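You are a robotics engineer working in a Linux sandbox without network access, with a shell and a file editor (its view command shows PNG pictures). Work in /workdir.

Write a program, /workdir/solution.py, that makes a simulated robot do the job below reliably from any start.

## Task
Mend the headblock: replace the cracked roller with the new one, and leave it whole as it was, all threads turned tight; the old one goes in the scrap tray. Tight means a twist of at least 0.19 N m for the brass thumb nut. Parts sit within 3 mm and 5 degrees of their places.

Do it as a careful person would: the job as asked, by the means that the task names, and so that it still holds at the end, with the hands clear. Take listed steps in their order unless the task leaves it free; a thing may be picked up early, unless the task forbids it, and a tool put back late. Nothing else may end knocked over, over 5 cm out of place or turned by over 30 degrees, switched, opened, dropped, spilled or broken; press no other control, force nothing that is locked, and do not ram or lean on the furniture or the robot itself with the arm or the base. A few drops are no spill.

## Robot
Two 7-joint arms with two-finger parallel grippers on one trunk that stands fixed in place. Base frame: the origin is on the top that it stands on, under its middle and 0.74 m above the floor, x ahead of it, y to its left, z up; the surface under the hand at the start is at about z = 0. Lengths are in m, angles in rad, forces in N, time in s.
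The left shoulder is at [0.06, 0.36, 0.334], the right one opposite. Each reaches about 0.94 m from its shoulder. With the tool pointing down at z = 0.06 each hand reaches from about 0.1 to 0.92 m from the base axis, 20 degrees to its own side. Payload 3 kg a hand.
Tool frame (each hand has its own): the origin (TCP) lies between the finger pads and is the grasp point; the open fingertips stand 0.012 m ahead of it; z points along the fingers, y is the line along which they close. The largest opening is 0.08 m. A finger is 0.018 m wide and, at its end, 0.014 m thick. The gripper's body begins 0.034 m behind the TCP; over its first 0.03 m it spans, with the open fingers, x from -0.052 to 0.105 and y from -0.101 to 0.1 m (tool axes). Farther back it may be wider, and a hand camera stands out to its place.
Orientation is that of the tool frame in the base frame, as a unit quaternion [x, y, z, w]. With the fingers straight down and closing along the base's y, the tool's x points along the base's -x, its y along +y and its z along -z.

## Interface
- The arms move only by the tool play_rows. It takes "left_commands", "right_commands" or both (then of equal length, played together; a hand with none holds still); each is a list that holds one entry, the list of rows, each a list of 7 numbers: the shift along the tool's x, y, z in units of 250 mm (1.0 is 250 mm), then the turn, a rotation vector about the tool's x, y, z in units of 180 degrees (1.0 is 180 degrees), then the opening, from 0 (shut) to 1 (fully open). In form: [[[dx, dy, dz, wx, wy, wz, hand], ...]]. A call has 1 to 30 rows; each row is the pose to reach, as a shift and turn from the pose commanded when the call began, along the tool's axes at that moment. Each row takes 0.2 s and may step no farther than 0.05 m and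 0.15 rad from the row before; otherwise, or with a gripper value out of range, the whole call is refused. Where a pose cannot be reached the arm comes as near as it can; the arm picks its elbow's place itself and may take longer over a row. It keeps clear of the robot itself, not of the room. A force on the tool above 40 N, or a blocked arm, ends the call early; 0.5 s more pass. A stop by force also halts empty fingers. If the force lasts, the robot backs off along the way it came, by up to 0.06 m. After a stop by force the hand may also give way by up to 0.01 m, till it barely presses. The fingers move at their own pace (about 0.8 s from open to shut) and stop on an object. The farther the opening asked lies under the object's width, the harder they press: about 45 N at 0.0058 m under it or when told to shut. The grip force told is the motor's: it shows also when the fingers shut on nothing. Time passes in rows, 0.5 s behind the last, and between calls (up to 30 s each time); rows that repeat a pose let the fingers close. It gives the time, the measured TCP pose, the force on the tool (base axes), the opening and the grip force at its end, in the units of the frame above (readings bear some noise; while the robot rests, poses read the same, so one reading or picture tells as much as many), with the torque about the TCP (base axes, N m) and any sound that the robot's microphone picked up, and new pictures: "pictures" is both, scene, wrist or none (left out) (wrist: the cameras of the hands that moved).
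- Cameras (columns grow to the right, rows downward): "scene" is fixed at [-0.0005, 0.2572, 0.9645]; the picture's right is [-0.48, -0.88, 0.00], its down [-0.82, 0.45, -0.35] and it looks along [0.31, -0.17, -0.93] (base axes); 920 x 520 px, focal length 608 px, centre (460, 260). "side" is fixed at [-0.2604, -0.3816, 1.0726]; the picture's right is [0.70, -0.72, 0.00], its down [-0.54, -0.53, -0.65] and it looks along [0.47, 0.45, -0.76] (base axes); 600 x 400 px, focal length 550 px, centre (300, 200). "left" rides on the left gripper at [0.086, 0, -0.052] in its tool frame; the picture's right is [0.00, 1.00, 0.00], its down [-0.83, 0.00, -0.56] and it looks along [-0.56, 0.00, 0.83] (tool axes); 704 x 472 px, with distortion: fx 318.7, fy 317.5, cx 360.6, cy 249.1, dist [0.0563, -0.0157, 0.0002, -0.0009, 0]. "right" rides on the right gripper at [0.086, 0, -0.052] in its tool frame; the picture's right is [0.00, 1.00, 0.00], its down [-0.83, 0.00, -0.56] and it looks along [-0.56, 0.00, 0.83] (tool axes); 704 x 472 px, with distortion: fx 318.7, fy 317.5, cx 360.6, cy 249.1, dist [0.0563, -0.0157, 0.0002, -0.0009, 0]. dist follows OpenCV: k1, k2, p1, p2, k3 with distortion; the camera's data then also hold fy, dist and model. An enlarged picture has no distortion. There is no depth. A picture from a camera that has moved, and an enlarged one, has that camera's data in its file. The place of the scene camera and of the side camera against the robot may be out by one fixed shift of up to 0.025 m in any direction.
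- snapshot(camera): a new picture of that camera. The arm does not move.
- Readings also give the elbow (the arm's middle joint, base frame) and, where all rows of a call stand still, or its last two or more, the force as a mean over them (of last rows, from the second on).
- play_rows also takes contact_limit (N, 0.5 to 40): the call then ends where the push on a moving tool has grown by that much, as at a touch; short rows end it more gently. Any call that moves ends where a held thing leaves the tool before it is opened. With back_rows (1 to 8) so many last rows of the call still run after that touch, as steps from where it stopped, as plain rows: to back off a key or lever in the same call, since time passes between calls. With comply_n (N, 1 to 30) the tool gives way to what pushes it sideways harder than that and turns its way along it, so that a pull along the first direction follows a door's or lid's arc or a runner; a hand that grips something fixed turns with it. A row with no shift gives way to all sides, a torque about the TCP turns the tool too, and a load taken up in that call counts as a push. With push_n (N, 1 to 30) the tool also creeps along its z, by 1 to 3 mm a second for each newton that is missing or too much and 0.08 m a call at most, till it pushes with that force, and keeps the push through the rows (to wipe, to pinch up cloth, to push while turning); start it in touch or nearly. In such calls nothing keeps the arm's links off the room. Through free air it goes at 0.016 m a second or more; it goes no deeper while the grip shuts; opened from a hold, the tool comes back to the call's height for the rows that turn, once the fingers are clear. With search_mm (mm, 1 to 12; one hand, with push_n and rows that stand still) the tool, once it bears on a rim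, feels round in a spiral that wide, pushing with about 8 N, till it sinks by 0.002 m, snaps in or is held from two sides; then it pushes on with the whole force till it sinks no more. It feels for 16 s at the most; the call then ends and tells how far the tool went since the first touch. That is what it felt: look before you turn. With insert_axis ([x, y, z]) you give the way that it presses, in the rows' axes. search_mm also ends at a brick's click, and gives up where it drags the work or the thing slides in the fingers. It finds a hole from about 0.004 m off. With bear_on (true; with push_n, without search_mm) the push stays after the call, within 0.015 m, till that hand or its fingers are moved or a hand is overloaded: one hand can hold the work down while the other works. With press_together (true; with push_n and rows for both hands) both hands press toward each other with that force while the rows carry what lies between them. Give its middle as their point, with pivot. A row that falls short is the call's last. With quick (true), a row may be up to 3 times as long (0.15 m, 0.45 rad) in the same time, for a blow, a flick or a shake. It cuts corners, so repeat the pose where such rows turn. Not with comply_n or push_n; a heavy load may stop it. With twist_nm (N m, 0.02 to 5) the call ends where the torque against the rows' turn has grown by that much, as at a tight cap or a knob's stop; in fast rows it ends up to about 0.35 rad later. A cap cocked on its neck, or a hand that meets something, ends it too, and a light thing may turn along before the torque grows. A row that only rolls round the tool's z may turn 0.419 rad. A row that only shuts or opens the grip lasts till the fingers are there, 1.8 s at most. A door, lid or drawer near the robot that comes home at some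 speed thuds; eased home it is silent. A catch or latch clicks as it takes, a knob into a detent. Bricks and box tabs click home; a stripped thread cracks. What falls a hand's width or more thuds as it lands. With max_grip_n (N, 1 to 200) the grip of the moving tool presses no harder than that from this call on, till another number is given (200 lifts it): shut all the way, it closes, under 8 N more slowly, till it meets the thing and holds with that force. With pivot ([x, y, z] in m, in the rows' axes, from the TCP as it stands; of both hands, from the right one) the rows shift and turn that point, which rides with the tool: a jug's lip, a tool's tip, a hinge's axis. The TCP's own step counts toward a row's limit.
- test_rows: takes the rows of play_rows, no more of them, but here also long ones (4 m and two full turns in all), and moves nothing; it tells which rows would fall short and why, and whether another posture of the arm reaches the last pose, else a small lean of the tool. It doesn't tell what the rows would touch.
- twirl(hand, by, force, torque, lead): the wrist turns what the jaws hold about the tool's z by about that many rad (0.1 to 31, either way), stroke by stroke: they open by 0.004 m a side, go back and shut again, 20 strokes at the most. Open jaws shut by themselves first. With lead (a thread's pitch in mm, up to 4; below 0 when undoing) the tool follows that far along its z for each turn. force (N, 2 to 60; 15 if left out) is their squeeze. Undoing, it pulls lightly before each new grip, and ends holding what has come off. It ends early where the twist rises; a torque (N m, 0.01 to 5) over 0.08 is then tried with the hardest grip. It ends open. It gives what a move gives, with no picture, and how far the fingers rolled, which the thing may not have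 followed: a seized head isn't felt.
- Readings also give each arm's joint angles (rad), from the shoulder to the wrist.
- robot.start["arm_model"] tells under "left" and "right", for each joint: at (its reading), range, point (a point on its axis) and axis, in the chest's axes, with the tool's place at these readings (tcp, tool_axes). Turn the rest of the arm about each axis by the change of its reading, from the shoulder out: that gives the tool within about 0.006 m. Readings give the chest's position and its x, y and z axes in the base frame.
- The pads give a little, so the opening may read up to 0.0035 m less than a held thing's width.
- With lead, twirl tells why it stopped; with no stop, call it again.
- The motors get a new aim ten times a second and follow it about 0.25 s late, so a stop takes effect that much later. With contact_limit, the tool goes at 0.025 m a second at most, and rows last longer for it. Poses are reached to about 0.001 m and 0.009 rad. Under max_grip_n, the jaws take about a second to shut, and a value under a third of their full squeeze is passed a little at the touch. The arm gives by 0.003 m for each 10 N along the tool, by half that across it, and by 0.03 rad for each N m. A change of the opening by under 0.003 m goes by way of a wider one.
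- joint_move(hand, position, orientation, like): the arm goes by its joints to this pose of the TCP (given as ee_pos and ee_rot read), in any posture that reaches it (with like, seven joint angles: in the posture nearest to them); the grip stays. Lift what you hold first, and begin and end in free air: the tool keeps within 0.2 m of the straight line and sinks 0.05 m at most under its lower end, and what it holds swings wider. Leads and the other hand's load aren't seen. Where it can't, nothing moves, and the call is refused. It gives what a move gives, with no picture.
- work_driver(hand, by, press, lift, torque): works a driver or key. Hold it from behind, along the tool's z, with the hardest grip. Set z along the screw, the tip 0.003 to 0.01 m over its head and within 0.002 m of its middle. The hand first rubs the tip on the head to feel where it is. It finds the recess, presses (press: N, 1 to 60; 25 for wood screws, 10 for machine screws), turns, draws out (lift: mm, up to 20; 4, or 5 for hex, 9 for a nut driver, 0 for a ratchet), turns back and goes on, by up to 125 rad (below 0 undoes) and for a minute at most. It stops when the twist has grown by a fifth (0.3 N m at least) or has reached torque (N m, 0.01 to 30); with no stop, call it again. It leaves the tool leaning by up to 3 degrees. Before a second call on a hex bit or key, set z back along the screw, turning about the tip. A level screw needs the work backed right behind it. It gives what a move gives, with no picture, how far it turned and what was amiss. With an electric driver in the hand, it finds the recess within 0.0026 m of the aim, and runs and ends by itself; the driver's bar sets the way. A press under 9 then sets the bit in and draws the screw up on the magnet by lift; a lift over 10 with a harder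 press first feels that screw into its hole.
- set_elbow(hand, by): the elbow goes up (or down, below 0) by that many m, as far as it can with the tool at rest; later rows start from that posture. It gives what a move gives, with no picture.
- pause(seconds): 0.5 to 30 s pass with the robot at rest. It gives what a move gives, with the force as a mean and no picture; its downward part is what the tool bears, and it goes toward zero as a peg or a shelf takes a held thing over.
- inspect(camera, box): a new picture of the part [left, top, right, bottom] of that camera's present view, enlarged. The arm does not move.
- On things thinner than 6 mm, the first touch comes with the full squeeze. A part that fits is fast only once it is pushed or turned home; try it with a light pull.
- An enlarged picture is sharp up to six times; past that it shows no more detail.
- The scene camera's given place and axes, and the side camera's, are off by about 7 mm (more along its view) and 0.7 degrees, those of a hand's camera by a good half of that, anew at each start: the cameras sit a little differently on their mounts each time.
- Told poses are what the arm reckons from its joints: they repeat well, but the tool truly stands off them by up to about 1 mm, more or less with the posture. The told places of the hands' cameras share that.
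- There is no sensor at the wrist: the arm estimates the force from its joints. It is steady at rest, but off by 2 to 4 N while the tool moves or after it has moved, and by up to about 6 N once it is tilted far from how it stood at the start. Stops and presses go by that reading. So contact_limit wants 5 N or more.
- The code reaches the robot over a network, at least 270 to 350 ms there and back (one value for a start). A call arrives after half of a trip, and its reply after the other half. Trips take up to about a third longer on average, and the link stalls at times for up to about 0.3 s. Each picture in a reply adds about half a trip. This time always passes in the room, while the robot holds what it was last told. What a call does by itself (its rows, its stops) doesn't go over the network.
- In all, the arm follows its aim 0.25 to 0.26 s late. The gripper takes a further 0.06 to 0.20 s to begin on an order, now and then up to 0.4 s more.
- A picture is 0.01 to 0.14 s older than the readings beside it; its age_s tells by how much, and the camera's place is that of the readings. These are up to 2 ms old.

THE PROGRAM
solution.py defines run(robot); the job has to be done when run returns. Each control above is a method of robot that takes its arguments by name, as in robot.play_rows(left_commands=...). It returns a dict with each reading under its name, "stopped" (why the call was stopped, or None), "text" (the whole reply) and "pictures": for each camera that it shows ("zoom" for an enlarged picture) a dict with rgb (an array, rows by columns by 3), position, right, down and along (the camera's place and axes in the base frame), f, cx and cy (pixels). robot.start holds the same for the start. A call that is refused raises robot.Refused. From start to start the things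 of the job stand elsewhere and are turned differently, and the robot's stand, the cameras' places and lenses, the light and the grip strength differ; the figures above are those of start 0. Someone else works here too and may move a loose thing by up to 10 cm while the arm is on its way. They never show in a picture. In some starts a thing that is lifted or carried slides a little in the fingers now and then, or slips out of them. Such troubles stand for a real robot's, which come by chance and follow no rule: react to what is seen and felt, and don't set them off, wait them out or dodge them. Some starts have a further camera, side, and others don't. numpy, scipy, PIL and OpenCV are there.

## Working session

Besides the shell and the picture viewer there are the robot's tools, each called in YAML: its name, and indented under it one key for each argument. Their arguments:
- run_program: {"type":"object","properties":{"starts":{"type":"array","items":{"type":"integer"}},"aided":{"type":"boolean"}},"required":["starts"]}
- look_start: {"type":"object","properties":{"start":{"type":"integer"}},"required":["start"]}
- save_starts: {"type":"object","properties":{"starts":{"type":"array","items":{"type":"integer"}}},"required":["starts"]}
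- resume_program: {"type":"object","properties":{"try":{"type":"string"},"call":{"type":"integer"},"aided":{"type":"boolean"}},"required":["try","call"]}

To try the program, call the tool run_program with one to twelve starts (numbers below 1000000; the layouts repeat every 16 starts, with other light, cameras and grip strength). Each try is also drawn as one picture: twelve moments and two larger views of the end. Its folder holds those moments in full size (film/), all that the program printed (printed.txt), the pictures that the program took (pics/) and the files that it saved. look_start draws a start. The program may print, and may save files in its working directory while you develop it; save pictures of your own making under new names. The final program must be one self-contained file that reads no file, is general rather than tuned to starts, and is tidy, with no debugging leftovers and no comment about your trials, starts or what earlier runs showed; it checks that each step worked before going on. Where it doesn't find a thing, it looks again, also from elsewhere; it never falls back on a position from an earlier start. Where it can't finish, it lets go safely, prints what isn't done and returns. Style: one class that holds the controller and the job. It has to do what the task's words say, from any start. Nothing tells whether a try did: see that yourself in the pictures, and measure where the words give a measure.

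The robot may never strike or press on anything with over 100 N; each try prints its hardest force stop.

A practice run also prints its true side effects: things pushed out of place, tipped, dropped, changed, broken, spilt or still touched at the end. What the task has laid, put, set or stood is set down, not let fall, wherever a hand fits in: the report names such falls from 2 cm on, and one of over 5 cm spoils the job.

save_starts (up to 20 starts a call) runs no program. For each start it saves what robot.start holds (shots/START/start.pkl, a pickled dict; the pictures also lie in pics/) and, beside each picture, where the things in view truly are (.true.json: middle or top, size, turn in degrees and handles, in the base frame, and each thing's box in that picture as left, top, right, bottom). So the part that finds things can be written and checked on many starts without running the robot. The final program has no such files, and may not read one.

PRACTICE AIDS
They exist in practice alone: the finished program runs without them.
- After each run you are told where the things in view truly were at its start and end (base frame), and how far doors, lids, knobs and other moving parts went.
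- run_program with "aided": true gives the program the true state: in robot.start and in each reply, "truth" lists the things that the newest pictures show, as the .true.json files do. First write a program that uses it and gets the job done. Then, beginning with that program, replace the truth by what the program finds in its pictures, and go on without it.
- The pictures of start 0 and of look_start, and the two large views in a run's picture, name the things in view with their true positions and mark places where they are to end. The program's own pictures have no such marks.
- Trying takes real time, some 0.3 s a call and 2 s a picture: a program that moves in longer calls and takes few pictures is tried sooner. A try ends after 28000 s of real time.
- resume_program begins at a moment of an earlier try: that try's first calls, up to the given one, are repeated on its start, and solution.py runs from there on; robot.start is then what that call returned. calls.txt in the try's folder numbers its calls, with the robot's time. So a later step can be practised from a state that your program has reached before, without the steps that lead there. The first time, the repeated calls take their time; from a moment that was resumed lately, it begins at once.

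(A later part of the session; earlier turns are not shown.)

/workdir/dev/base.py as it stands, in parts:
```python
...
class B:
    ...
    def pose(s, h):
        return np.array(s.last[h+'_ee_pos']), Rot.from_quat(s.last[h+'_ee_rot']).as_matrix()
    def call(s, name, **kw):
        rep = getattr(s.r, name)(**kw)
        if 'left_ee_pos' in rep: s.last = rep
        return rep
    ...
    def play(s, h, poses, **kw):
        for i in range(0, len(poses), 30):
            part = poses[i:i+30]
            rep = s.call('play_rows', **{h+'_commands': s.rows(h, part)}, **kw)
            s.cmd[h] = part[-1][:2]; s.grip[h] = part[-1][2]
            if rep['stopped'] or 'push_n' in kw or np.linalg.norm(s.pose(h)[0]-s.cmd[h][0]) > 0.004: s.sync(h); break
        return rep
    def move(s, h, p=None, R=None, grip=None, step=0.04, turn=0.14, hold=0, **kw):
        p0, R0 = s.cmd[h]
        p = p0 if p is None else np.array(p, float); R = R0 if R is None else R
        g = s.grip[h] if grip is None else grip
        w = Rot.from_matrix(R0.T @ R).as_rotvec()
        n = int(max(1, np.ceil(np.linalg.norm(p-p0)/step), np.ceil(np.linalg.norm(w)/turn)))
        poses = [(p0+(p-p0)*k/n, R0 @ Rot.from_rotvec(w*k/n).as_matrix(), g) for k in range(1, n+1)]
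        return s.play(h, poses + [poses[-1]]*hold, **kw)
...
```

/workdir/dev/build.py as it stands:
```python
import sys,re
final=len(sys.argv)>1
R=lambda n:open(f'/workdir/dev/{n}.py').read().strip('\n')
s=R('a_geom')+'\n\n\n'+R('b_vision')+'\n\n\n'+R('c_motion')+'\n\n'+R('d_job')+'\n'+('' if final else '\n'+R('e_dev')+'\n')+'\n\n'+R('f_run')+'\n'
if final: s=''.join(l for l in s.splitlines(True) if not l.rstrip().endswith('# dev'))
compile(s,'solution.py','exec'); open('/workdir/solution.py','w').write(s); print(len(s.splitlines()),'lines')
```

```bash
cd /workdir && dev/lg 016_start0 0 700 "look|regrip|turn|sight" | cut -c1-170
```

```text
3.8 STEP find the headblock
15.5 plan 0 margin 0.152 room 0.126 [0.3163 0.1501 0.21 ] yaw -6
21.8 plan 0 margin 0.141 room 0.044 [0.3296 0.1483 0.125 ] yaw -6
24.2 plan 0 margin 0.143 room 0.080 [0.3047 0.1498 0.15 ] yaw 54
27.9 plan 0 margin 0.141 room 0.066 [0.3082 0.1563 0.14 ] yaw 114
31.3 plan 0 margin 0.137 room 0.044 [0.2936 0.1547 0.125 ] yaw 174
34.8 plan 0 margin 0.149 room 0.116 [0.3174 0.16 0.2 ] yaw 174
37.1 mount [ 0.0832 0.036 -0.0195] [5.481 4.5166 4.7667] [0.9283 0.8713 0.8855 0.8197 0.9224 0.9253] [0.3111 0.1557 0. ]
37.1 STEP take off the first nut
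37.1 plan 1 margin 0.059 room 0.034 [0.3187 0.2333 0.0725] yaw 22
47.0 fetch nut q 0.91 [0.3185 0.2334 0.0658] [-0.4604 -0.0684 0.7925] true off [-0.5 0.4 0.8]
50.4 lower gap 0.1 off [ 0.7 -0.5] [-1.4 0.3 0.3]
51.9 width 0.0242 45.0 [-3.6 0.7 -0.1]
115.7 grip nut q 0.99 [ 0.3006 0.7886 0.0447 0.0133 -0.1204 0. ] w 0.0242 true off [0.3 0.6 0.3]
115.7 proud 6.349353526372087
117.3 pull 0.7000000000000062 [-0.2 0.3 -2.1]
126.9 grip nut q 1.00 [ 0.4231 -0.2352 -0.143 0.0008 -0.0388 0. ] w 0.0242 true off [-0.1 0.7 0.2]
126.9 proud 6.187716275714808
128.4 pull 0.899999999999998 [-0.7 -0.9 -1. ]
137.7 grip nut q 1.00 [-0.1596 0.0746 -1.0807 0.0053 0.566 -0. ] w 0.0246 true off [0. 0.8 0.9]
137.7 proud 6.873074476923466
139.3 pull 1.799999999999996 [-0.8 1.5 -1.9]
141.3 plan 32 margin 0.070 room 0.029 [0.1393 0.13 0.0177] yaw -120
144.3 grip nut q 0.95 [ 0.1971 -0.2144 0.4052 -0.0017 -0.4065 -0. ] w 0.0246 true off [ 0.2 -0.4 -0.2]
148.3 stop row 7 contact [0.1398 0.1299 0.014 ] [0.1393 0.1297 0.0101] [-1.4 -1.2 0.3]
148.3 lower gap -0.1 off [0.5 0.2] [-1.4 -1.2 0.3]
150.8 STEP take off the second nut
150.8 plan 15 margin 0.071 room 0.044 [0.3039 0.0782 0.0725] yaw -22
162.0 fetch nut q 0.86 [0.3034 0.078 0.0651] [-0.1856 0.2121 0.1172] true off [-0.6 -0. 0.1]
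165.5 lower gap -0.2 off [-0.5 -0.5] [-1.1 0. 0.9]
166.9 width 0.0242 45.2 [-1.8 -1.9 3.1]
238.5 grip nut q 0.95 [ 0.5241 0.3779 0.3596 0.0106 -0.6045 0.0001] w 0.0242 true off [-0.5 0.3 -0.1]
238.5 proud 5.858078970777725
240.1 pull 1.5000000000000013 [-2.4 -2.5 -1.3]
242.1 plan 40 margin 0.034 room 0.032 [0.1402 0.2104 0.0189] yaw 120
246.9 grip nut q 0.99 [ 0.5513 -0.6675 -0.5386 -0.0146 0.2127 -0.0001] w 0.0242 true off [ 0.3 -0.5 0.9]
250.8 stop row 7 contact [0.1393 0.2105 0.0152] [0.1394 0.2105 0.0104] [-1.3 0.4 1.1]
250.8 lower gap 0.8 off [-0.1 0. ] [-1.3 0.4 1.1]
253.3 STEP take off the cover
253.3 plan 0 margin 0.137 room 0.009 [0.311 0.1554 0.061 ] yaw 85
257.8 fetch cover q 0.95 [0.3108 0.1546 0.0522] [ 0.0068 0.8468 -0.2924] true off [-0.2 0.6 -0.8]
261.2 lower gap 0.5 off [0. 0.6] [-2.4 -0.1 -0.3]
262.9 width 0.0495 35.7 [-2.7 0.2 0.1]
264.9 plan 25 margin 0.040 room 0.019 [ 0.34 -0.1494 0.0187] yaw 90
268.7 grip cover q 0.80 [ 0.1409 -0.2817 -0.4393 0.0083 -0.0839 -0.0028] w 0.0495 true off [ 0.5 -0.3 0. ]
272.6 stop row 7 contact [ 0.3402 -0.1494 0.0139] [ 0.3397 -0.1492 0.0103] [-0.6 0.2 -1.5]
272.6 lower gap -0.4 off [ 0.5 -0.2] [-0.6 0.2 -1.5]
275.1 plan 9 margin 0.147 room 0.117 [0.3108 0.1537 0.18 ] yaw 90
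278.2 STEP put the cracked roller in the scrap tray
278.2 plan 9 margin 0.029 room 0.140 [ 0.1837 -0.0436 0.18 ] yaw 90
281.6 plan 3 margin 0.139 room 0.005 [0.2956 0.1203 0.0445] yaw 140
287.1 fetch cracked roller q 0.77 [0.2954 0.12 0.0341] [ 0.6529 -0.5802 0.0674] true off [-0.6 0. 0.1]
290.5 lower gap -0.1 off [0.2 0.2] [-2.4 0.6 -0.1]
292.2 width 0.0312 34.9 [-2.6 0.8 -0.2]
294.2 plan 15 margin 0.027 room 0.087 [ 0.1825 -0.0454 0.13 ] yaw 150
296.9 grip cracked roller q 0.81 [ 0.073 0.0609 -0.5122 -0.003 -0.2836 -0. ] w 0.0312 true off [-0.2 -0.5 0.3]
296.9 plan 15 margin 0.031 room 0.004 [ 0.1834 -0.043 0.0282] yaw 150
300.0 grip cracked roller q 0.75 [ 0.1514 -0.4556 0.1849 0.002 -0.0792 0. ] w 0.0312 true off [0.4 0.3 0.4]
303.9 stop row 7 contact [ 0.1829 -0.0427 0.0243] [ 0.1831 -0.0433 0.0203] [-1.9 0.2 0.6]
303.9 lower gap -0.0 off [-0.2 0.6] [-1.9 0.2 0.6]
307.0 plan 15 margin 0.030 room 0.140 [ 0.1835 -0.0431 0.18 ] yaw 150
309.4 STEP put the new roller on
309.4 plan 0 margin 0.072 room 0.017 [0.2084 0.1595 0.0205] yaw -0
317.8 fetch new roller q 0.92 [0.2093 0.1595 0.0099] [ 0.0286 -0.0365 -0.1186] true off [ 0.3 0.5 -0.1]
321.2 lower gap -0.7 off [0.2 0.2] [-1.1 0.5 -0.8]
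322.9 width 0.0312 35.8 [-0.8 0.5 -1.2]
324.9 plan 2 margin 0.047 room 0.001 [0.295 0.1205 0.0438] yaw -26
326.9 grip new roller q 0.95 [-0.1355 0.3305 0.0944 0.0003 -0.1931 0. ] w 0.0312 true off [ 0. 0.7 -0.4]
331.1 stop row 7 contact [0.296 0.12 0.067] [0.2962 0.1199 0.0399] [-0.4 -0.7 -1.9]
331.1 lower gap 23.1 off [-0.2 0.1] [-0.4 -0.7 -1.9]
331.1 grip new roller q 0.94 [ 0.2136 -0.0202 -0.1652 0.0019 0.0219 0. ] w 0.0312 true off [-0.3 0.5 0.3]
337.6 stop row 14 contact [0.2962 0.1196 0.0447] [0.2964 0.1198 0.0397] [-2. 0.3 -2. ]
337.6 lower gap 1.0 off [-0.2 -0.2] [-2. 0.3 -2. ]
342.4 seated new roller q 0.90 [-0.2159 -0.2247 -0.1497] tilt 0.1 true off [-0.1 0. -0.1]
342.4 STEP put the cover on
342.4 plan 0 margin 0.031 room 0.017 [ 0.3405 -0.1502 0.0136] yaw 90
349.0 fetch cover q 0.96 [ 0.3404 -0.1495 0.0049] [-0.1347 0.3324 -0.4063] true off [ 0.4 0.5 -1.1]
352.5 lower gap -0.3 off [-0. 0.1] [-0.9 -0.9 -0.9]
354.1 width 0.0495 36.0 [-0.8 -0.2 -0.8]
356.1 plan 2 margin 0.100 room 0.076 [0.212 0.1646 0.12 ] yaw 84
359.6 grip cover q 0.42 [ 0.1728 -0.1099 -1.6628 -0.0005 -0.5015 -0.0179] w 0.0495 true off [-1.2 0. 1.4]
359.6 plan 0 margin 0.135 room -0.019 [0.3115 0.1556 0.0609] yaw 84
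362.7 grip cover q 0.87 [ 0.4031 -0.4932 -0.8922 0.0402 -0.1533 0.1502] w 0.0495 true off [-0.1 -0.2 0.7]
367.8 stop row 11 contact [0.3108 0.156 0.0606] [0.3106 0.1559 0.056 ] [-0.4 -2.1 -2.3]
367.8 lower gap 0.6 off [0.2 0.1] [-0.4 -2.1 -2.3]
371.9 seated cover q 0.96 [-0.0986 0.4269 -0.3014] tilt 0.2 true off [-0.1 0.7 -0.8]
371.9 STEP do up the first nut
371.9 plan 4 margin 0.031 room 0.021 [0.1405 0.1302 0.0144] yaw 90
376.8 fetch nut q 0.95 [0.1401 0.1301 0.0076] [ 0.0063 -0.1396 0.4456] true off [0.1 0.1 0.6]
380.2 lower gap -0.0 off [ 0.3 -0.3] [-0.9 0.6 -1. ]
381.8 width 0.0257 34.2 [-0.9 0.6 -0.9]
383.9 plan 4 margin 0.128 room -0.006 [0.3027 0.0775 0.0783] yaw 90
386.7 grip nut q 0.96 [ 0.0575 -0.2388 0.4922 -0.0059 -0.0648 -0. ] w 0.0246 true off [ 0.2 0. -0.3]
386.7 stud q 0.74 [0.3033 0.0769 0.0001] [ 0.5828 -1.1665]
390.7 stop row 7 contact [0.3031 0.0765 0.0791] [0.303 0.0767 0.0748] [-1. -0.2 0.3]
390.7 lower gap 0.3 off [ 0.1 -0.2] [-1. -0.2 0.3]
392.4 plan 10 margin 0.068 room 0.053 [0.3027 0.0781 0.0783] yaw -135
399.5 fetch nut q 0.95 [0.3037 0.077 0.0714] [0.6314 0.2469 0.6033] true off [-0.3 -0. 0.4]
402.9 lower gap 0.1 off [0.5 0.4] [-0.9 0.9 -1. ]
404.6 width 0.0246 35.3 [ 0.2 3.4 -0.6]
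480.6 stop row 4 : the torque grew by the amount asked [0.3042 0.0769 0.073 ] [0.3037 0.077 0.0725] [-1.3 1.7 -2.8]
488.0 seated nut q 0.92 [ 1.6998 -0.3014 0.6969] tilt 0.1 true off [0.8 0.4 0.7]
488.0 STEP do up the second nut
488.0 plan 6 margin 0.032 room 0.033 [0.1399 0.21 0.0153] yaw 135
493.4 fetch nut q 0.95 [0.14 0.2106 0.0069] [ 0.2952 -0.1233 0.0815] true off [-0. 0.6 -0.1]
497.0 lower gap 0.2 off [0. 0.4] [-1.3 -0.1 -0.6]
498.6 width 0.0257 34.2 [-1.3 -0.9 -1.7]
500.7 plan 6 margin 0.119 room -0.006 [0.3188 0.232 0.0786] yaw 135
502.9 grip nut q 0.98 [-0.2625 -0.0014 3.2293 -0. 1.5297 0. ] w 0.0246 true off [ 0.4 -0.8 0.8]
502.9 stud q 0.70 [ 0.3188 0.2322 -0. ] [-0.449 -0.5462]
506.7 stop row 6 contact [0.3189 0.2317 0.089 ] [0.3191 0.2319 0.0778] [-0.4 -1.1 0.1]
506.7 lower gap 7.2 off [-0.2 -0.2] [-0.4 -1.1 0.1]
506.7 grip nut q 0.97 [-0.0134 -0.29 0.4486 -0.0085 -0.3459 0.0002] w 0.0246 true off [-0.2 -0.7 0.5]
511.7 stop row 7 contact [0.3191 0.231 0.0831] [0.3189 0.2317 0.0783] [-1.4 0.3 0.4]
511.7 lower gap 0.8 off [ 0.2 -0.7] [-1.4 0.3 0.4]
513.0 plan 10 margin 0.034 room 0.037 [0.3192 0.2328 0.0783] yaw -135
519.3 fetch nut q 0.96 [0.3185 0.232 0.0711] [-0.0364 0.1403 0.2932] true off [-0.5 0. 0.1]
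522.7 lower gap -0.4 off [ 0.4 -0. ] [-1.1 -0.4 -0.5]
524.6 width 0.0246 35.4 [-0.9 -0.5 -0.8]
602.6 stop row 5 : the torque grew by the amount asked [0.3186 0.2322 0.0719] [0.3185 0.232 0.0725] [-1.1 -2.5 1.3]
609.8 seated nut q 0.93 [0.9585 0.0851 0.4188] tilt 0.4 true off [-0.5 -0.1 0.4]
609.8 STEP see that the cracked roller is still in the tray
609.8 plan 18 margin 0.028 room 0.140 [ 0.1813 -0.0447 0.18 ] yaw 180
```

```bash
cd /workdir && echo "--- start 2 roller"; dev/lg 016_start2 318 400 "look|regrip|turn|sight|stop" | cut -c1-150; echo "--- start1 unscrew"; dev/lg 016_start1 37 260 "look|regrip|turn|sight|stop|plan" | head -24 | cut -c1-150; echo; grep -h " stop " runs/016_start5/log.txt | cut -c1-250 | sed -n '3,6p'; grep -h -E " sight \[(\]|'BLOCK)" runs/016_start0/log.txt runs/016_start2/log.txt | sed -E 's/\[ ?[-0-9. ]+\]//g' | cut -c1-100 | head -50
```

```text
--- start 2 roller
321.4 plan 15 margin 0.035 room 0.019 [0.2558 0.1339 0.0202] yaw -22
325.7 fetch new roller q 0.93 [0.2556 0.1342 0.0099] [ 0.0905 -0.018 -0.0692] true off [-0.4 -0.8 -0.1]
329.3 lower gap 0.5 off [0.1 0.3] [-0.6 -0.3 1.9]
331.0 width 0.0308 33.6 [-0.6 0. 1.4]
333.1 plan 2 margin 0.096 room 0.001 [0.3549 0.1293 0.0448] yaw -17
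335.0 grip new roller q 0.98 [-0.2395 -0.4796 -0.1315 -0.0044 0.0932 0. ] w 0.0308 true off [ 0.2 -0.7 0.1]
339.3 lower gap 24.0 off [0.1 0.4] [-2.1 -2.6 0.5]
339.3 grip new roller q 0.92 [ 0.3106 -0.1387 -0.2108 0.0284 0.2283 -0.0002] w 0.0308 true off [ 0.3 -0.3 0.3]
344.4 lower gap 24.8 off [-0.2 0.7] [-1.5 -2.2 1.3]
344.4 grip new roller q 0.93 [-0.3129 -0.1866 0.0676 0.0211 0.0018 -0.0001] w 0.0308 true off [-0.5 -1.2 -0.3]
349.3 lower gap 25.1 off [0.4 0.8] [-0.7 -1.4 2.4]
349.3 grip new roller q 0.94 [ 0.0535 0.0032 0.0334 0.0287 0.1878 -0.0003] w 0.0308 true off [-0.2 -0.9 0.1]
354.5 lower gap 25.2 off [0.3 0.5] [-0.3 -0.8 1.8]
354.5 grip new roller q 0.95 [ 0.2697 -0.0383 0.1594 0.0315 0.1407 -0.0004] w 0.0308 true off [ 0.1 -1.3 -0. ]
359.5 lower gap 24.8 off [0.4 0.7] [-0.5 -1. 2.1]
359.5 grip new roller q 0.93 [-0.0372 -0.1533 -0.2293 0.027 0.0194 -0.0003] w 0.0308 true off [-0.6 -1.3 0. ]
364.6 lower gap 24.3 off [0.3 0.3] [-1.5 -2.2 -0.4]
364.6 grip new roller q 0.92 [-0.1547 0.1144 0.1281 0.026 -0.0057 -0.0003] w 0.0308 true off [-0.1 -1.4 0.2]
371.6 lower gap 0.1 off [0.3 0.4] [-1.6 0.9 0.3]
376.0 seated new roller q 0.89 [-0.5594 -0.1939 0.247 ] tilt 0.1 true off [-0.1 -0.9 0.2]
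376.0 STEP put the cover on
376.0 plan 1 margin 0.088 room 0.027 [ 0.4809 -0.2299 0.0141] yaw 0
393.0 plan 1 margin 0.087 room 0.021 [ 0.48 -0.2293 0.0138] yaw 0
--- start1 unscrew
38.7 mount [-0.4087 0.2599 -0.0805] [ 1.0989 -2.614 2.4597] [0.8908 0.8027 0.8283 0.8358 0.8921 0.9123] [0.3088 0.0933 0. ]
38.7 STEP take off the first nut
47.9 fetch nut q 0.82 [0.3498 0.1594 0.066 ] [-0.3945 -0.1313 0.9892] true off [-0.2 0.4 1. ]
51.5 lower gap -0.2 off [-0.3 0.1] [-0.2 2. 1.5]
53.0 width 0.0255 39.0 [-0.6 1.9 1.5]
114.6 grip nut q 0.91 [ 0.5618 0.6452 0.1256 0.0119 -0.3066 0.0001] w 0.0244 true off [1.2 0.2 1.3]
114.6 proud 7.2649268407847245
116.3 pull 0.0 [ 2.8 -2.5 2.2]
126.1 grip nut q 0.91 [ 0.3512 -0.0137 -0.2921 -0.0051 0.2411 -0. ] w 0.0244 true off [ 1.8 -0.1 1.8]
126.1 proud 7.757432710723141
127.8 pull 0.0 [ 0.3 -0.8 3. ]
137.2 grip nut q 0.91 [ 0.0507 0.0005 -0.8328 -0.0068 0.2869 0. ] w 0.0244 true off [1.5 0.9 2.1]
137.2 proud 8.088140256495082
138.8 pull 0.5000000000000004 [ 0.7 -0.2 2.1]
148.1 grip nut q 0.93 [ 0.1416 0.1177 0.7202 -0.0101 -0.2801 -0. ] w 0.0244 true off [1.6 1.1 1.9]
148.1 proud 7.872103003359429
149.8 pull 0.0 [ 1.5 -1.7 2.9]
159.6 grip nut q 0.93 [-0.1411 0.0135 0.0487 -0.0039 0.014 -0. ] w 0.0244 true off [0.9 0.4 1.9]
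159.6 proud 7.92377698067423
161.3 pull 0.09999999999998899 [-1.7 0.3 3. ]
170.5 grip nut q 0.93 [-0.0077 0.1285 -0.7441 -0.005 0.0173 -0. ] w 0.0244 true off [1.8 0.2 2. ]
170.5 proud 7.968005798624126
172.1 pull 0.5000000000000004 [ 0.7 -1. -0.4]
181.4 grip nut q 0.90 [ 0.2675 0.0174 0.6164 -0.0079 0.2048 0. ] w 0.0244 true off [1.8 0.9 1.7]

270.6 stop stopped in row 7 (right hand): the force on the tool changed by as much as was asked; the commanded pose now lies on the row's line, as far along as the tool got [ 0.4809 -0.2306  0.0141] [ 0.4813 -0.231   0.0098] [ 0.2 -0.6  4.5]
306.0 stop stopped in row 7 (right hand): the force on the tool changed by as much as was asked; the commanded pose now lies on the row's line, as far along as the tool got [ 0.228  -0.0869  0.0253] [ 0.2282 -0.0864  0.0209] [ 0.3 -0.5  6.1]
341.6 stop stopped in row 14 (right hand): the force on the tool changed by as much as was asked; the commanded pose now lies on the row's line, as far along as the tool got [0.2022 0.0879 0.0451] [0.2023 0.0878 0.0402] [-0.1 -0.5  3.4]
373.4 stop stopped in row 11 (right hand): the force on the tool changed by as much as was asked; the commanded pose now lies on the row's line, as far along as the tool got [0.2156 0.1242 0.0633] [0.215  0.1239 0.0601] [ 0.5 -0.7  2.2]
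15.5 sight [] |  c1.00 q0.51 t0 |  c0.52 q0.26 t0 |  c0.51 q0.23 t0
21.8 sight [] |  c1.07 q0.91 t0 |  c0.41 q0.22 t0 |  c0.42 q0.20 t0
24.2 sight [] |  c0.82 q0.68 t0 |  c0.42 q0.26 t0 |  c0.44 q0.20 t0
27.9 sight [] |  c1.06 q0.77 t0 |  c0.44 q0.16 t0 |  c0.41 q0.14 t0
31.3 sight [] |  c1.06 q0.60 t0 |  c0.44 q0.18 t0 |  c0.20 q0.19 t0
34.8 sight [] |  c1.07 q0.76 t0 |  c0.23 q0.40 t0 |  c0.17 q0.16 t0
37.1 sight [] |  c1.07 q0.86 t0 |  c0.16 q0.13 t0
44.9 sight [] |  c1.06 q0.93 t0 |  c0.41 q0.19 t0 |  c0.42 q0.15 t0
160.1 sight [] |  c0.91 q0.94 t0 |  c0.54 q0.43 t0 |  c0.54 q0.16 t0
255.7 sight [] |  c0.98 q0.88 t0 |  c0.98 q0.88 t0 |  c0.67 q0.09 t0
278.2 sight ['BLOCK'] |  c1.07 q0.69 t0 |  c0.98 q0.13 t0 |  c0.92 q0.07 t0
284.9 sight ['BLOCK'] |  c1.14 q0.57 t0 |  c1.04 q0.13 t0 |  c0.99 q0.13 t0
326.9 sight ['BLOCK'] |  c1.01 q0.54 t0 |  c0.78 q0.13 t0 |  c0.54 q0.12 t0
359.6 sight ['BLOCK'] |  c0.81 q0.40 t0 |  c0.96 q0.26 t0 |  c0.75 q0.14 t0
362.7 sight ['BLOCK'] |  c0.80 q0.43 t0 |  c0.50 q0.15 t0
386.7 sight [] |  c0.74 q0.10 t0 |  c0.39 q0.07 t0 |  c0.48 q0.05 t0
397.6 sight [] |  c0.78 q0.83 t0 |  c0.52 q0.17 t0 |  c0.29 q0.13 t0
502.9 sight [] |  c0.72 q0.69 t0 |  c0.24 q0.28 t0 |  c0.24 q0.06 t0
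517.1 sight [] |  c0.98 q0.69 t0 |  c0.35 q0.17 t0 |  c0.37 q0.06 t0
16.7 sight [] |  c1.02 q0.55 t0 |  c0.40 q0.20 t0 |  c0.39 q0.17 t0
22.7 sight [] |  c1.06 q0.63 t0 |  c0.41 q0.24 t0 |  c0.36 q0.18 t0
25.3 sight [] |  c0.93 q0.36 t0 |  c0.30 q0.15 t0 |  c0.23 q0.08 t0
29.0 sight [] |  c1.05 q0.39 t0 |  c0.42 q0.19 t0 |  c0.38 q0.16 t0
32.5 sight [] |  c1.06 q0.27 t0 |  c0.31 q0.14 t0 |  c0.37 q0.11 t0
36.2 sight [] |  c1.06 q0.44 t0 |  c0.17 q0.13 t0
38.9 sight [] |  c1.07 q0.54 t0 |  c0.22 q0.15 t0 |  c0.22 q0.10 t0
48.2 sight [] |  c1.04 q0.91 t0 |  c0.45 q0.32 t0 |  c0.56 q0.25 t0
158.7 sight [] |  c0.91 q0.93 t0 |  c0.44 q0.30 t0 |  c0.48 q0.15 t0
253.6 sight [] |  c0.94 q0.69 t0 |  c0.53 q0.12 t0 |  c0.51 q0.09 t0
285.9 sight ['BLOCK'] |  c0.92 q0.59 t0 |  c0.70 q0.20 t0 |  c0.65 q0.19 t0
293.2 sight ['BLOCK'] |  c0.65 q0.27 t0 |  c0.85 q0.18 t0 |  c0.61 q0.14 t0
335.0 sight ['BLOCK'] |  c1.00 q0.54 t0 |  c0.79 q0.19 t0 |  c0.50 q0.24 t0
393.0 sight ['BLOCK'] |  c0.81 q0.56 t0 |  c1.04 q0.05 t0 |  c1.03 q0.04 t0
418.0 sight ['BLOCK'] |  c0.30 q0.06 t0 |  c0.30 q0.03 t0 |  c0.30 q0.01 t0
463.3 sight ['BLOCK'] |  c0.30 q0.02 t0 |  c0.30 q0.02 t0 |  c0.30 q0.02 t0
495.4 sight ['BLOCK'] |  c0.30 q0.02 t0 |  c0.30 q0.02 t0 |  c0.30 q0.02 t0
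525.0 sight ['BLOCK'] |  c0.33 q0.06 t0 |  c0.38 q0.04 t0 |  c0.36 q0.04 t0
554.2 sight ['BLOCK'] |  c0.30 q0.02 t0 |  c0.30 q0.02 t0 |  c0.30 q0.01 t0
583.2 sight ['BLOCK'] |  c0.30 q0.05 t0 |  c0.31 q0.02 t0 |  c0.30 q0.02 t0
613.5 sight ['BLOCK'] |  c0.30 q0.02 t0 |  c0.30 q0.02 t0 |  c0.30 q0.02 t0
643.2 sight ['BLOCK'] |  c0.30 q0.03 t0 |  c0.30 q0.02 t0 |  c0.30 q0.02 t0
```

```bash
cd /workdir && grep -h " stop " runs/01[2-6]*/log.txt | sed -E 's/^[0-9.]+ stop //; s/ \[.*//; s/row [0-9]+/row N/; s/[0-9]+\.[0-9]+/X/g' | sort | uniq -c; grep -n -E "^ *[0-9]+" runs/016_start2/calls.txt | awk '{print}' | sed -n '150,175p' | cut -c1-140; cat dev/base.py
```

```text
      7 None
     71 stopped in row N (right hand): the force on the tool changed by as much as was asked; the commanded pose now lies on the row's line, as far along as the tool got
     14 stopped in row N (right hand): the force on the tool passed its limit at 40 N (the readings are from after the stop); the commanded pose is now the measured one
      1 stopped in row N (right hand): the force on the tool passed its limit at 41 N (the readings are from after the stop); the commanded pose is now the measured one
      2 stopped in row N (right hand): the force on the tool passed its limit at 44 N (the readings are from after the stop); the commanded pose is now the measured one
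      2 stopped in row N (right hand): the force on the tool passed its limit at 47 N (the readings are from after the stop); the commanded pose is now the measured one
      1 stopped in row N (right hand): the held thing left the tool; the commanded pose is now the measured one
      6 stopped in row N (right hand): the torque grew by the amount asked; the commanded pose is now the measured one
150:150 321.4 s play_rows
151:151 321.8 s snapshot
152:152 322.6 s test_rows
153:153 323.8 s play_rows
154:154 324.2 s snapshot
155:155 325.7 s play_rows
156:156 326.1 s snapshot
157:157 327.3 s play_rows
158:158 329.3 s play_rows
159:159 331.0 s play_rows
160:160 333.1 s play_rows
161:161 333.5 s test_rows
162:162 335.0 s play_rows
163:163 335.4 s snapshot
164:164 337.2 s play_rows
165:165 339.3 s play_rows
166:166 339.6 s snapshot
167:167 341.1 s play_rows
168:168 342.2 s play_rows
169:169 344.4 s play_rows
170:170 344.8 s snapshot
171:171 346.3 s play_rows
172:172 347.3 s play_rows
173:173 349.3 s play_rows
174:174 349.8 s snapshot
175:175 351.3 s play_rows
import numpy as np, cv2, pickle, json
from scipy.spatial.transform import Rotation as Rot

def down(yaw, lean=0.0):
    """tool pointing down; yaw 0: tool x along base -x; lean turns about the tool's y"""
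    return Rot.from_euler('z', yaw).as_matrix() @ np.diag([-1., 1., -1.]) @ Rot.from_euler('y', lean).as_matrix()

class B:
    def __init__(s, robot):
        s.r = robot; s.last = robot.start; s.grip = {h: min(1., robot.start[h+'_gripper_width']/0.08) for h in ('left','right')}; s.n = 0
        s.cmd = {h: s.pose(h) for h in ('left','right')}
    def pose(s, h):
        return np.array(s.last[h+'_ee_pos']), Rot.from_quat(s.last[h+'_ee_rot']).as_matrix()
    def call(s, name, **kw):
        rep = getattr(s.r, name)(**kw)
        if 'left_ee_pos' in rep: s.last = rep
        return rep
    def show(s, h, tag=''):
        l = s.last
        p, R = s.pose(h)
        print(tag, 't', l['time_s'], 'p', p, 'yaw', round(np.degrees(np.arctan2(-R[1,0], -R[0,0])),2), 'z', R[:,2].round(4), 'F', l[h+'_wrist_force'], 'T', l[h+'_wrist_torque'], 'w', l[h+'_gripper_width'], l[h+'_finger_force'], 'q', l[h+'_joint angles'], 'stop', l['stopped'])
        extra = [x for x in l['text'].split('\n') if not x.startswith(('left_', 'right_', 'chest', 'time_s', 'left joints', 'right joints'))]
        if extra: print('    >>', ' | '.join(extra))
    def sync(s, h, g=1.0):
        p, R = s.pose(h); cp, cR = s.cmd[h]
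        s.cmd[h] = (cp + g*(p-cp), cR @ Rot.from_rotvec(g*Rot.from_matrix(cR.T @ R).as_rotvec()).as_matrix())
    def rows(s, h, poses):
        p0, R0 = s.cmd[h]
        return [[[float(x) for x in (*(R0.T @ (p-p0)/0.25), *(Rot.from_matrix(R0.T @ R).as_rotvec()/np.pi), g)] for p, R, g in poses]]
    def play(s, h, poses, **kw):
        for i in range(0, len(poses), 30):
            part = poses[i:i+30]
            rep = s.call('play_rows', **{h+'_commands': s.rows(h, part)}, **kw)
            s.cmd[h] = part[-1][:2]; s.grip[h] = part[-1][2]
            if rep['stopped'] or 'push_n' in kw or np.linalg.norm(s.pose(h)[0]-s.cmd[h][0]) > 0.004: s.sync(h); break
        return rep
    def move(s, h, p=None, R=None, grip=None, step=0.04, turn=0.14, hold=0, **kw):
        p0, R0 = s.cmd[h]
        p = p0 if p is None else np.array(p, float); R = R0 if R is None else R
        g = s.grip[h] if grip is None else grip
        w = Rot.from_matrix(R0.T @ R).as_rotvec()
        n = int(max(1, np.ceil(np.linalg.norm(p-p0)/step), np.ceil(np.linalg.norm(w)/turn)))
        poses = [(p0+(p-p0)*k/n, R0 @ Rot.from_rotvec(w*k/n).as_matrix(), g) for k in range(1, n+1)]
        return s.play(h, poses + [poses[-1]]*hold, **kw)
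    go = move
    def test(s, h, poses):
        return s.call('test_rows', **{h+'_commands': s.rows(h, [(np.array(p), R, 1.0) for p, R in poses])})['text']
    def save(s, rep, cam, tag):
        pic = dict(rep['pictures'][cam]); pic['readings'] = {k: v for k, v in s.last.items() if k not in ('pictures', 'text', 'arm_model')}
        pic['truth'] = rep.get('truth')
        pickle.dump(pic, open(f'{tag}.pkl', 'wb'))
        return pic
    def snap(s, cam, tag):
        return s.save(s.call('snapshot', camera=cam), cam, tag)
    def zoom(s, cam, box, tag):
        return s.save(s.call('inspect', camera=cam, box=[int(b) for b in box]), 'zoom', tag)

def project(pic, P):
    d = np.asarray(P, float) - pic['position']
    z = d @ pic['along']; x = d @ pic['right'] / z; y = d @ pic['down'] / z
    if 'dist' in pic:
        k1, k2, p1, p2, k3 = pic['dist']; r2 = x*x+y*y; g = 1+k1*r2+k2*r2*r2+k3*r2**3
        x, y = x*g+2*p1*x*y+p2*(r2+2*x*x), y*g+p1*(r2+2*y*y)+2*p2*x*y
    return np.stack([pic['cx']+pic['f']*x, pic['cy']+pic.get('fy', pic['f'])*y], -1)

def things(rep, name):
    t = rep['truth']
    if isinstance(t, dict): t = t['things']
    return [x for x in t if x['name'] == name]
```

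```bash
cd /workdir && cp solution.py dev/old/solution_016.py && cat > dev/e12.py <<'EOF'

def run(robot):
    b = B(robot); h = 'right'; b.grip[h] = 0.0
    def brief(tag, rep, ref):
        p, R = b.pose(h)
        extra = [x for x in rep['text'].split('\n') if not x.startswith(('left_', 'right_', 'chest', 'time_s', 'left joints', 'right joints'))]
        print(tag, 't %.1f' % rep['time_s'], ((p - ref) * 1e3).round(1), 'F', rep['right_wrist_force'], 'w', rep['right_gripper_width'], 'tilt %.1f' % np.degrees(np.arccos(-R[2, 2])), '|', ' '.join(extra)[:230])
    p0, R0 = b.pose(h); ref = np.array([p0[0], p0[1], 0.0448])
    def search(tag, ref, n=8, mm=3):
        rep = b.play(h, [(*b.cmd[h], 0.0)] * 2, push_n=n, search_mm=mm); brief(tag, rep, ref)
    search('A', ref)
    p = b.pose(h)[0]
    rep = b.move(h, [p[0], p[1], 0.042], R0, step=0.004, contact_limit=6); brief('A down', rep, ref)
    ref = np.array([*b.pose(h)[0][:2], 0.0448])
    for k, (off, mode) in enumerate([((1.0, 0), 14), ((0, -1.0), 14), ((-1.5, 0), 's'), ((0, 1.5), 's'), ((1.5, -1.5), 's'), ((-0.7, 0.7), 14), ((0.8, 0.8), 's')]):
        p = b.pose(h)[0]
        b.move(h, [p[0], p[1], 0.082], R0, step=0.008)
        g = ref + np.array([*off, 0]) / 1e3
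        b.move(h, g + [0, 0, 0.036], R0)
        rep = b.move(h, g + [0, 0, 0.012], R0, step=0.003, contact_limit=6 if mode == 's' else mode); brief(f'{k} {off} {mode} lower', rep, ref)
        if mode == 's' and b.pose(h)[0][2] > 0.062:
            search(f'{k}   search', ref)
    print([(t['name'], t['centre'], t.get('yaw')) for t in b.call('snapshot', camera='right').get('truth', []) if 'headblock' in t['name'] or 'new' in t['name']])
EOF
cat dev/base.py dev/e12.py > solution.py
```

```text
(no output)
```

resume_program:
  try: "016_start2"
  call: 165
  aided: true

```text
start 2: the program ran to its end; ended at 412 s after 28 calls; force stops 0; side effects: new roller is still touched; picture: runs/017_start2/film.png
truly, at the start (base frame, m): headblock middle [0.366, 0.168, 0.035], turned -88.0 degrees; new roller middle [0.256, 0.208, 0.01], turned -175.0 degrees; head cover middle [0.366, 0.168, 0.053], turned -88.0 degrees; brass thumb nut middle [0.363, 0.246, 0.065], turned -88.0 degrees; brass thumb nut middle [0.369, 0.09, 0.065], turned -88.0 degrees; cracked roller middle [0.356, 0.131, 0.034], turned -88.0 degrees; scrap tray top [0.288, -0.103, 0.004], turned 72.0 degrees; green tile block middle [0.56, 0.46, 0.048], turned 89.0 degrees; headblock leaflet middle [0.538, 0.107, 0.133], turned -90.0 degrees; green tour shirt middle [0.343, 0.591, 0.032], its own corners (two of the hem, then the upper outer ends) [[0.264, 0.587, 0.001], [0.336, 0.595, 0.001], [0.392, 0.493, 0.001], [0.288, 0.668, 0.001]], the middle of its top edge [0.427, 0.569, 0.005], 20% lying open; green spares tray middle [0.296, 0.38, 0.006], turned -82.0 degrees; step two key middle [0.485, 0.789, 0.123], slid to -0.0 (shut 0.0, open 0.003); step eight key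 middle [0.737, 0.789, 0.123], slid to -0.0 (shut 0.0, open 0.003)
truly, at the end (base frame, m): headblock middle [0.366, 0.166, 0.035], turned -88.0 degrees; new roller middle [0.355, 0.13, 0.034], turned -171.0 degrees; head cover middle [0.481, -0.23, 0.006], turned 0.0 degrees; brass thumb nut middle [0.18, 0.171, 0.007], turned 83.0 degrees; brass thumb nut middle [0.18, 0.09, 0.007], turned 173.0 degrees; cracked roller middle [0.29, -0.103, 0.014], turned -86.0 degrees; scrap tray top [0.288, -0.103, 0.004], turned 72.0 degrees; headblock leaflet middle [0.548, 0.104, 0.133], turned -87.0 degrees; scrap tray middle [0.288, -0.103, 0.014], turned 72.0 degrees; green spares tray middle [0.296, 0.38, 0.006], turned -82.0 degrees; green tile block middle [0.56, 0.46, 0.048], turned 89.0 degrees; step four key middle [0.569, 0.789, 0.123], slid to -0.0 (shut 0.0, open 0.003)
truly, parts that move: step two key slides from 0 (shut) to 3 (open) mm: -0 at the start, -0 to -0 on the way, -0 at the end; step eight key slides from 0 (shut) to 3 (open) mm: -0 at the start, -0 to -0 on the way, -0 at the end; step four key slides from 0 (shut) to 3 (open) mm: -0 at the start, -0 to -0 on the way, -0 at the end
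.5, 2.7, 2.4] w 0.0308 tilt 0.5 | 
2 (-1.5, 0) s lower t 359.5 [-1.5 -0.8 24.8] F [-1.0, -0.7, 1.0] w 0.0308 tilt 0.3 | stopped in row 6 (right hand): the force on the tool changed by as much as was asked; the commanded pose now lies on the row's line, as far along as the tool got
2   search t 363.6 [-0.1 -0.4 -0.3] F [0.4, 0.1, 0.4] w 0.0308 tilt 0.6 | the right tool went since the first touch: [0.0014, 0.0, -0.0249] stopped in row 2 (right hand): it sank and bears again, or is held from two sides; the commanded pose is now the measured one
3 (0, 1.5) s lower t 368.6 [ 0.3  1.1 24.7] F [0.2, -1.1, 0.9] w 0.0308 tilt 0.6 | stopped in row 6 (right hand): the force on the tool changed by as much as was asked; the commanded pose now lies on the row's line, as far along as the tool got
3   search t 374.7 [-0.2 -0.6 -0.1] F [0.7, -1.4, -0.3] w 0.0308 tilt 0.9 | the right tool went since the first touch: [-0.0003, -0.0019, -0.0249] stopped in row 2 (right hand): it sank and bears again, or is held from two sides; the commanded pose is now the measured one
4 (1.5, -1.5) s lower t 379.6 [ 1.7 -1.1 24.8] F [-2.4, 1.1, 1.5] w 0.0308 tilt 0.5 | stopped in row 6 (right hand): the force on the tool changed by as much as was asked; the commanded pose now lies on the row's line, as far along as the tool got
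4   search t 385.8 [-0.2 -0.3 -0.2] F [-0.5, -0.6, 0.6] w 0.0308 tilt 0.7 | the right tool went since the first touch: [-0.0021, 0.001, -0.0249] stopped in row 2 (right hand): it sank and bears again, or is held from two sides; the commanded pose is now the measured one
5 (-0.7, 0.7) 14 lower t 391.0 [-0.8  1.1 24.8] F [1.8, -1.4, -0.3] w 0.0308 tilt 0.3 | stopped in row 7 (right hand): the force on the tool changed by as much as was asked; the commanded pose now lies on the row's line, as far along as the tool got
6 (0.8, 0.8) s lower t 395.5 [ 1.4  0.7 24.8] F [-0.7, 0.3, -0.2] w 0.0308 tilt 0.3 | stopped in row 6 (right hand): the force on the tool changed by as much as was asked; the commanded pose now lies on the row's line, as far along as the tool got
6   search t 411.6 [-0.5 -0.3 -0.5] F [-1.5, -0.8, 1.2] w 0.0308 tilt 0.2 | the right tool went since the first touch: [-0.0017, -0.0011, -0.025] stopped in row 2 (right hand): it sank and bears again, or is held from two sides; the commanded pose is now the measured one
[('headblock', [0.366, 0.166, 0.035], -88.0), ('new roller', [0.355, 0.13, 0.034], -171.0), ('headblock leaflet', [0.548, 0.104, 0.133], -87.0)]
```

```bash
cd /workdir && head -8 runs/017_start2/printed.txt | cut -c1-200; python3 dev/build.py
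```

```text
A t 343.6 [-0.2 -0.6  0.2] F [-0.6, -0.5, 1.6] w 0.0308 tilt 0.2 | the right tool went since the first touch: [0.0, -0.0005, -0.0239] stopped in row 2 (right hand): it sank and bears again, or is held
A down t 344.9 [-0.2 -0.6  0.2] F [-1.0, 0.1, 0.9] w 0.0308 tilt 0.2 | stopped in row 1 (right hand): the force on the tool changed by as much as was asked; the commanded pose now lies on the row's li
0 (1.0, 0) 14 lower t 349.9 [ 1.4  0.6 24.9] F [0.6, -0.4, 1.2] w 0.0308 tilt 0.2 | stopped in row 6 (right hand): the force on the tool changed by as much as was asked; the commanded pose now lies on
1 (0, -1.0) 14 lower t 354.7 [ 0.1 -0.5 12.1] F [-1.5, 2.7, 2.4] w 0.0308 tilt 0.5 | 
2 (-1.5, 0) s lower t 359.5 [-1.5 -0.8 24.8] F [-1.0, -0.7, 1.0] w 0.0308 tilt 0.3 | stopped in row 6 (right hand): the force on the tool changed by as much as was asked; the commanded pose now lies o
2   search t 363.6 [-0.1 -0.4 -0.3] F [0.4, 0.1, 0.4] w 0.0308 tilt 0.6 | the right tool went since the first touch: [0.0014, 0.0, -0.0249] stopped in row 2 (right hand): it sank and bears again, or i
3 (0, 1.5) s lower t 368.6 [ 0.3  1.1 24.7] F [0.2, -1.1, 0.9] w 0.0308 tilt 0.6 | stopped in row 6 (right hand): the force on the tool changed by as much as was asked; the commanded pose now lies on 
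3   search t 374.7 [-0.2 -0.6 -0.1] F [0.7, -1.4, -0.3] w 0.0308 tilt 0.9 | the right tool went since the first touch: [-0.0003, -0.0019, -0.0249] stopped in row 2 (right hand): it sank and bears agai
1577 lines
```

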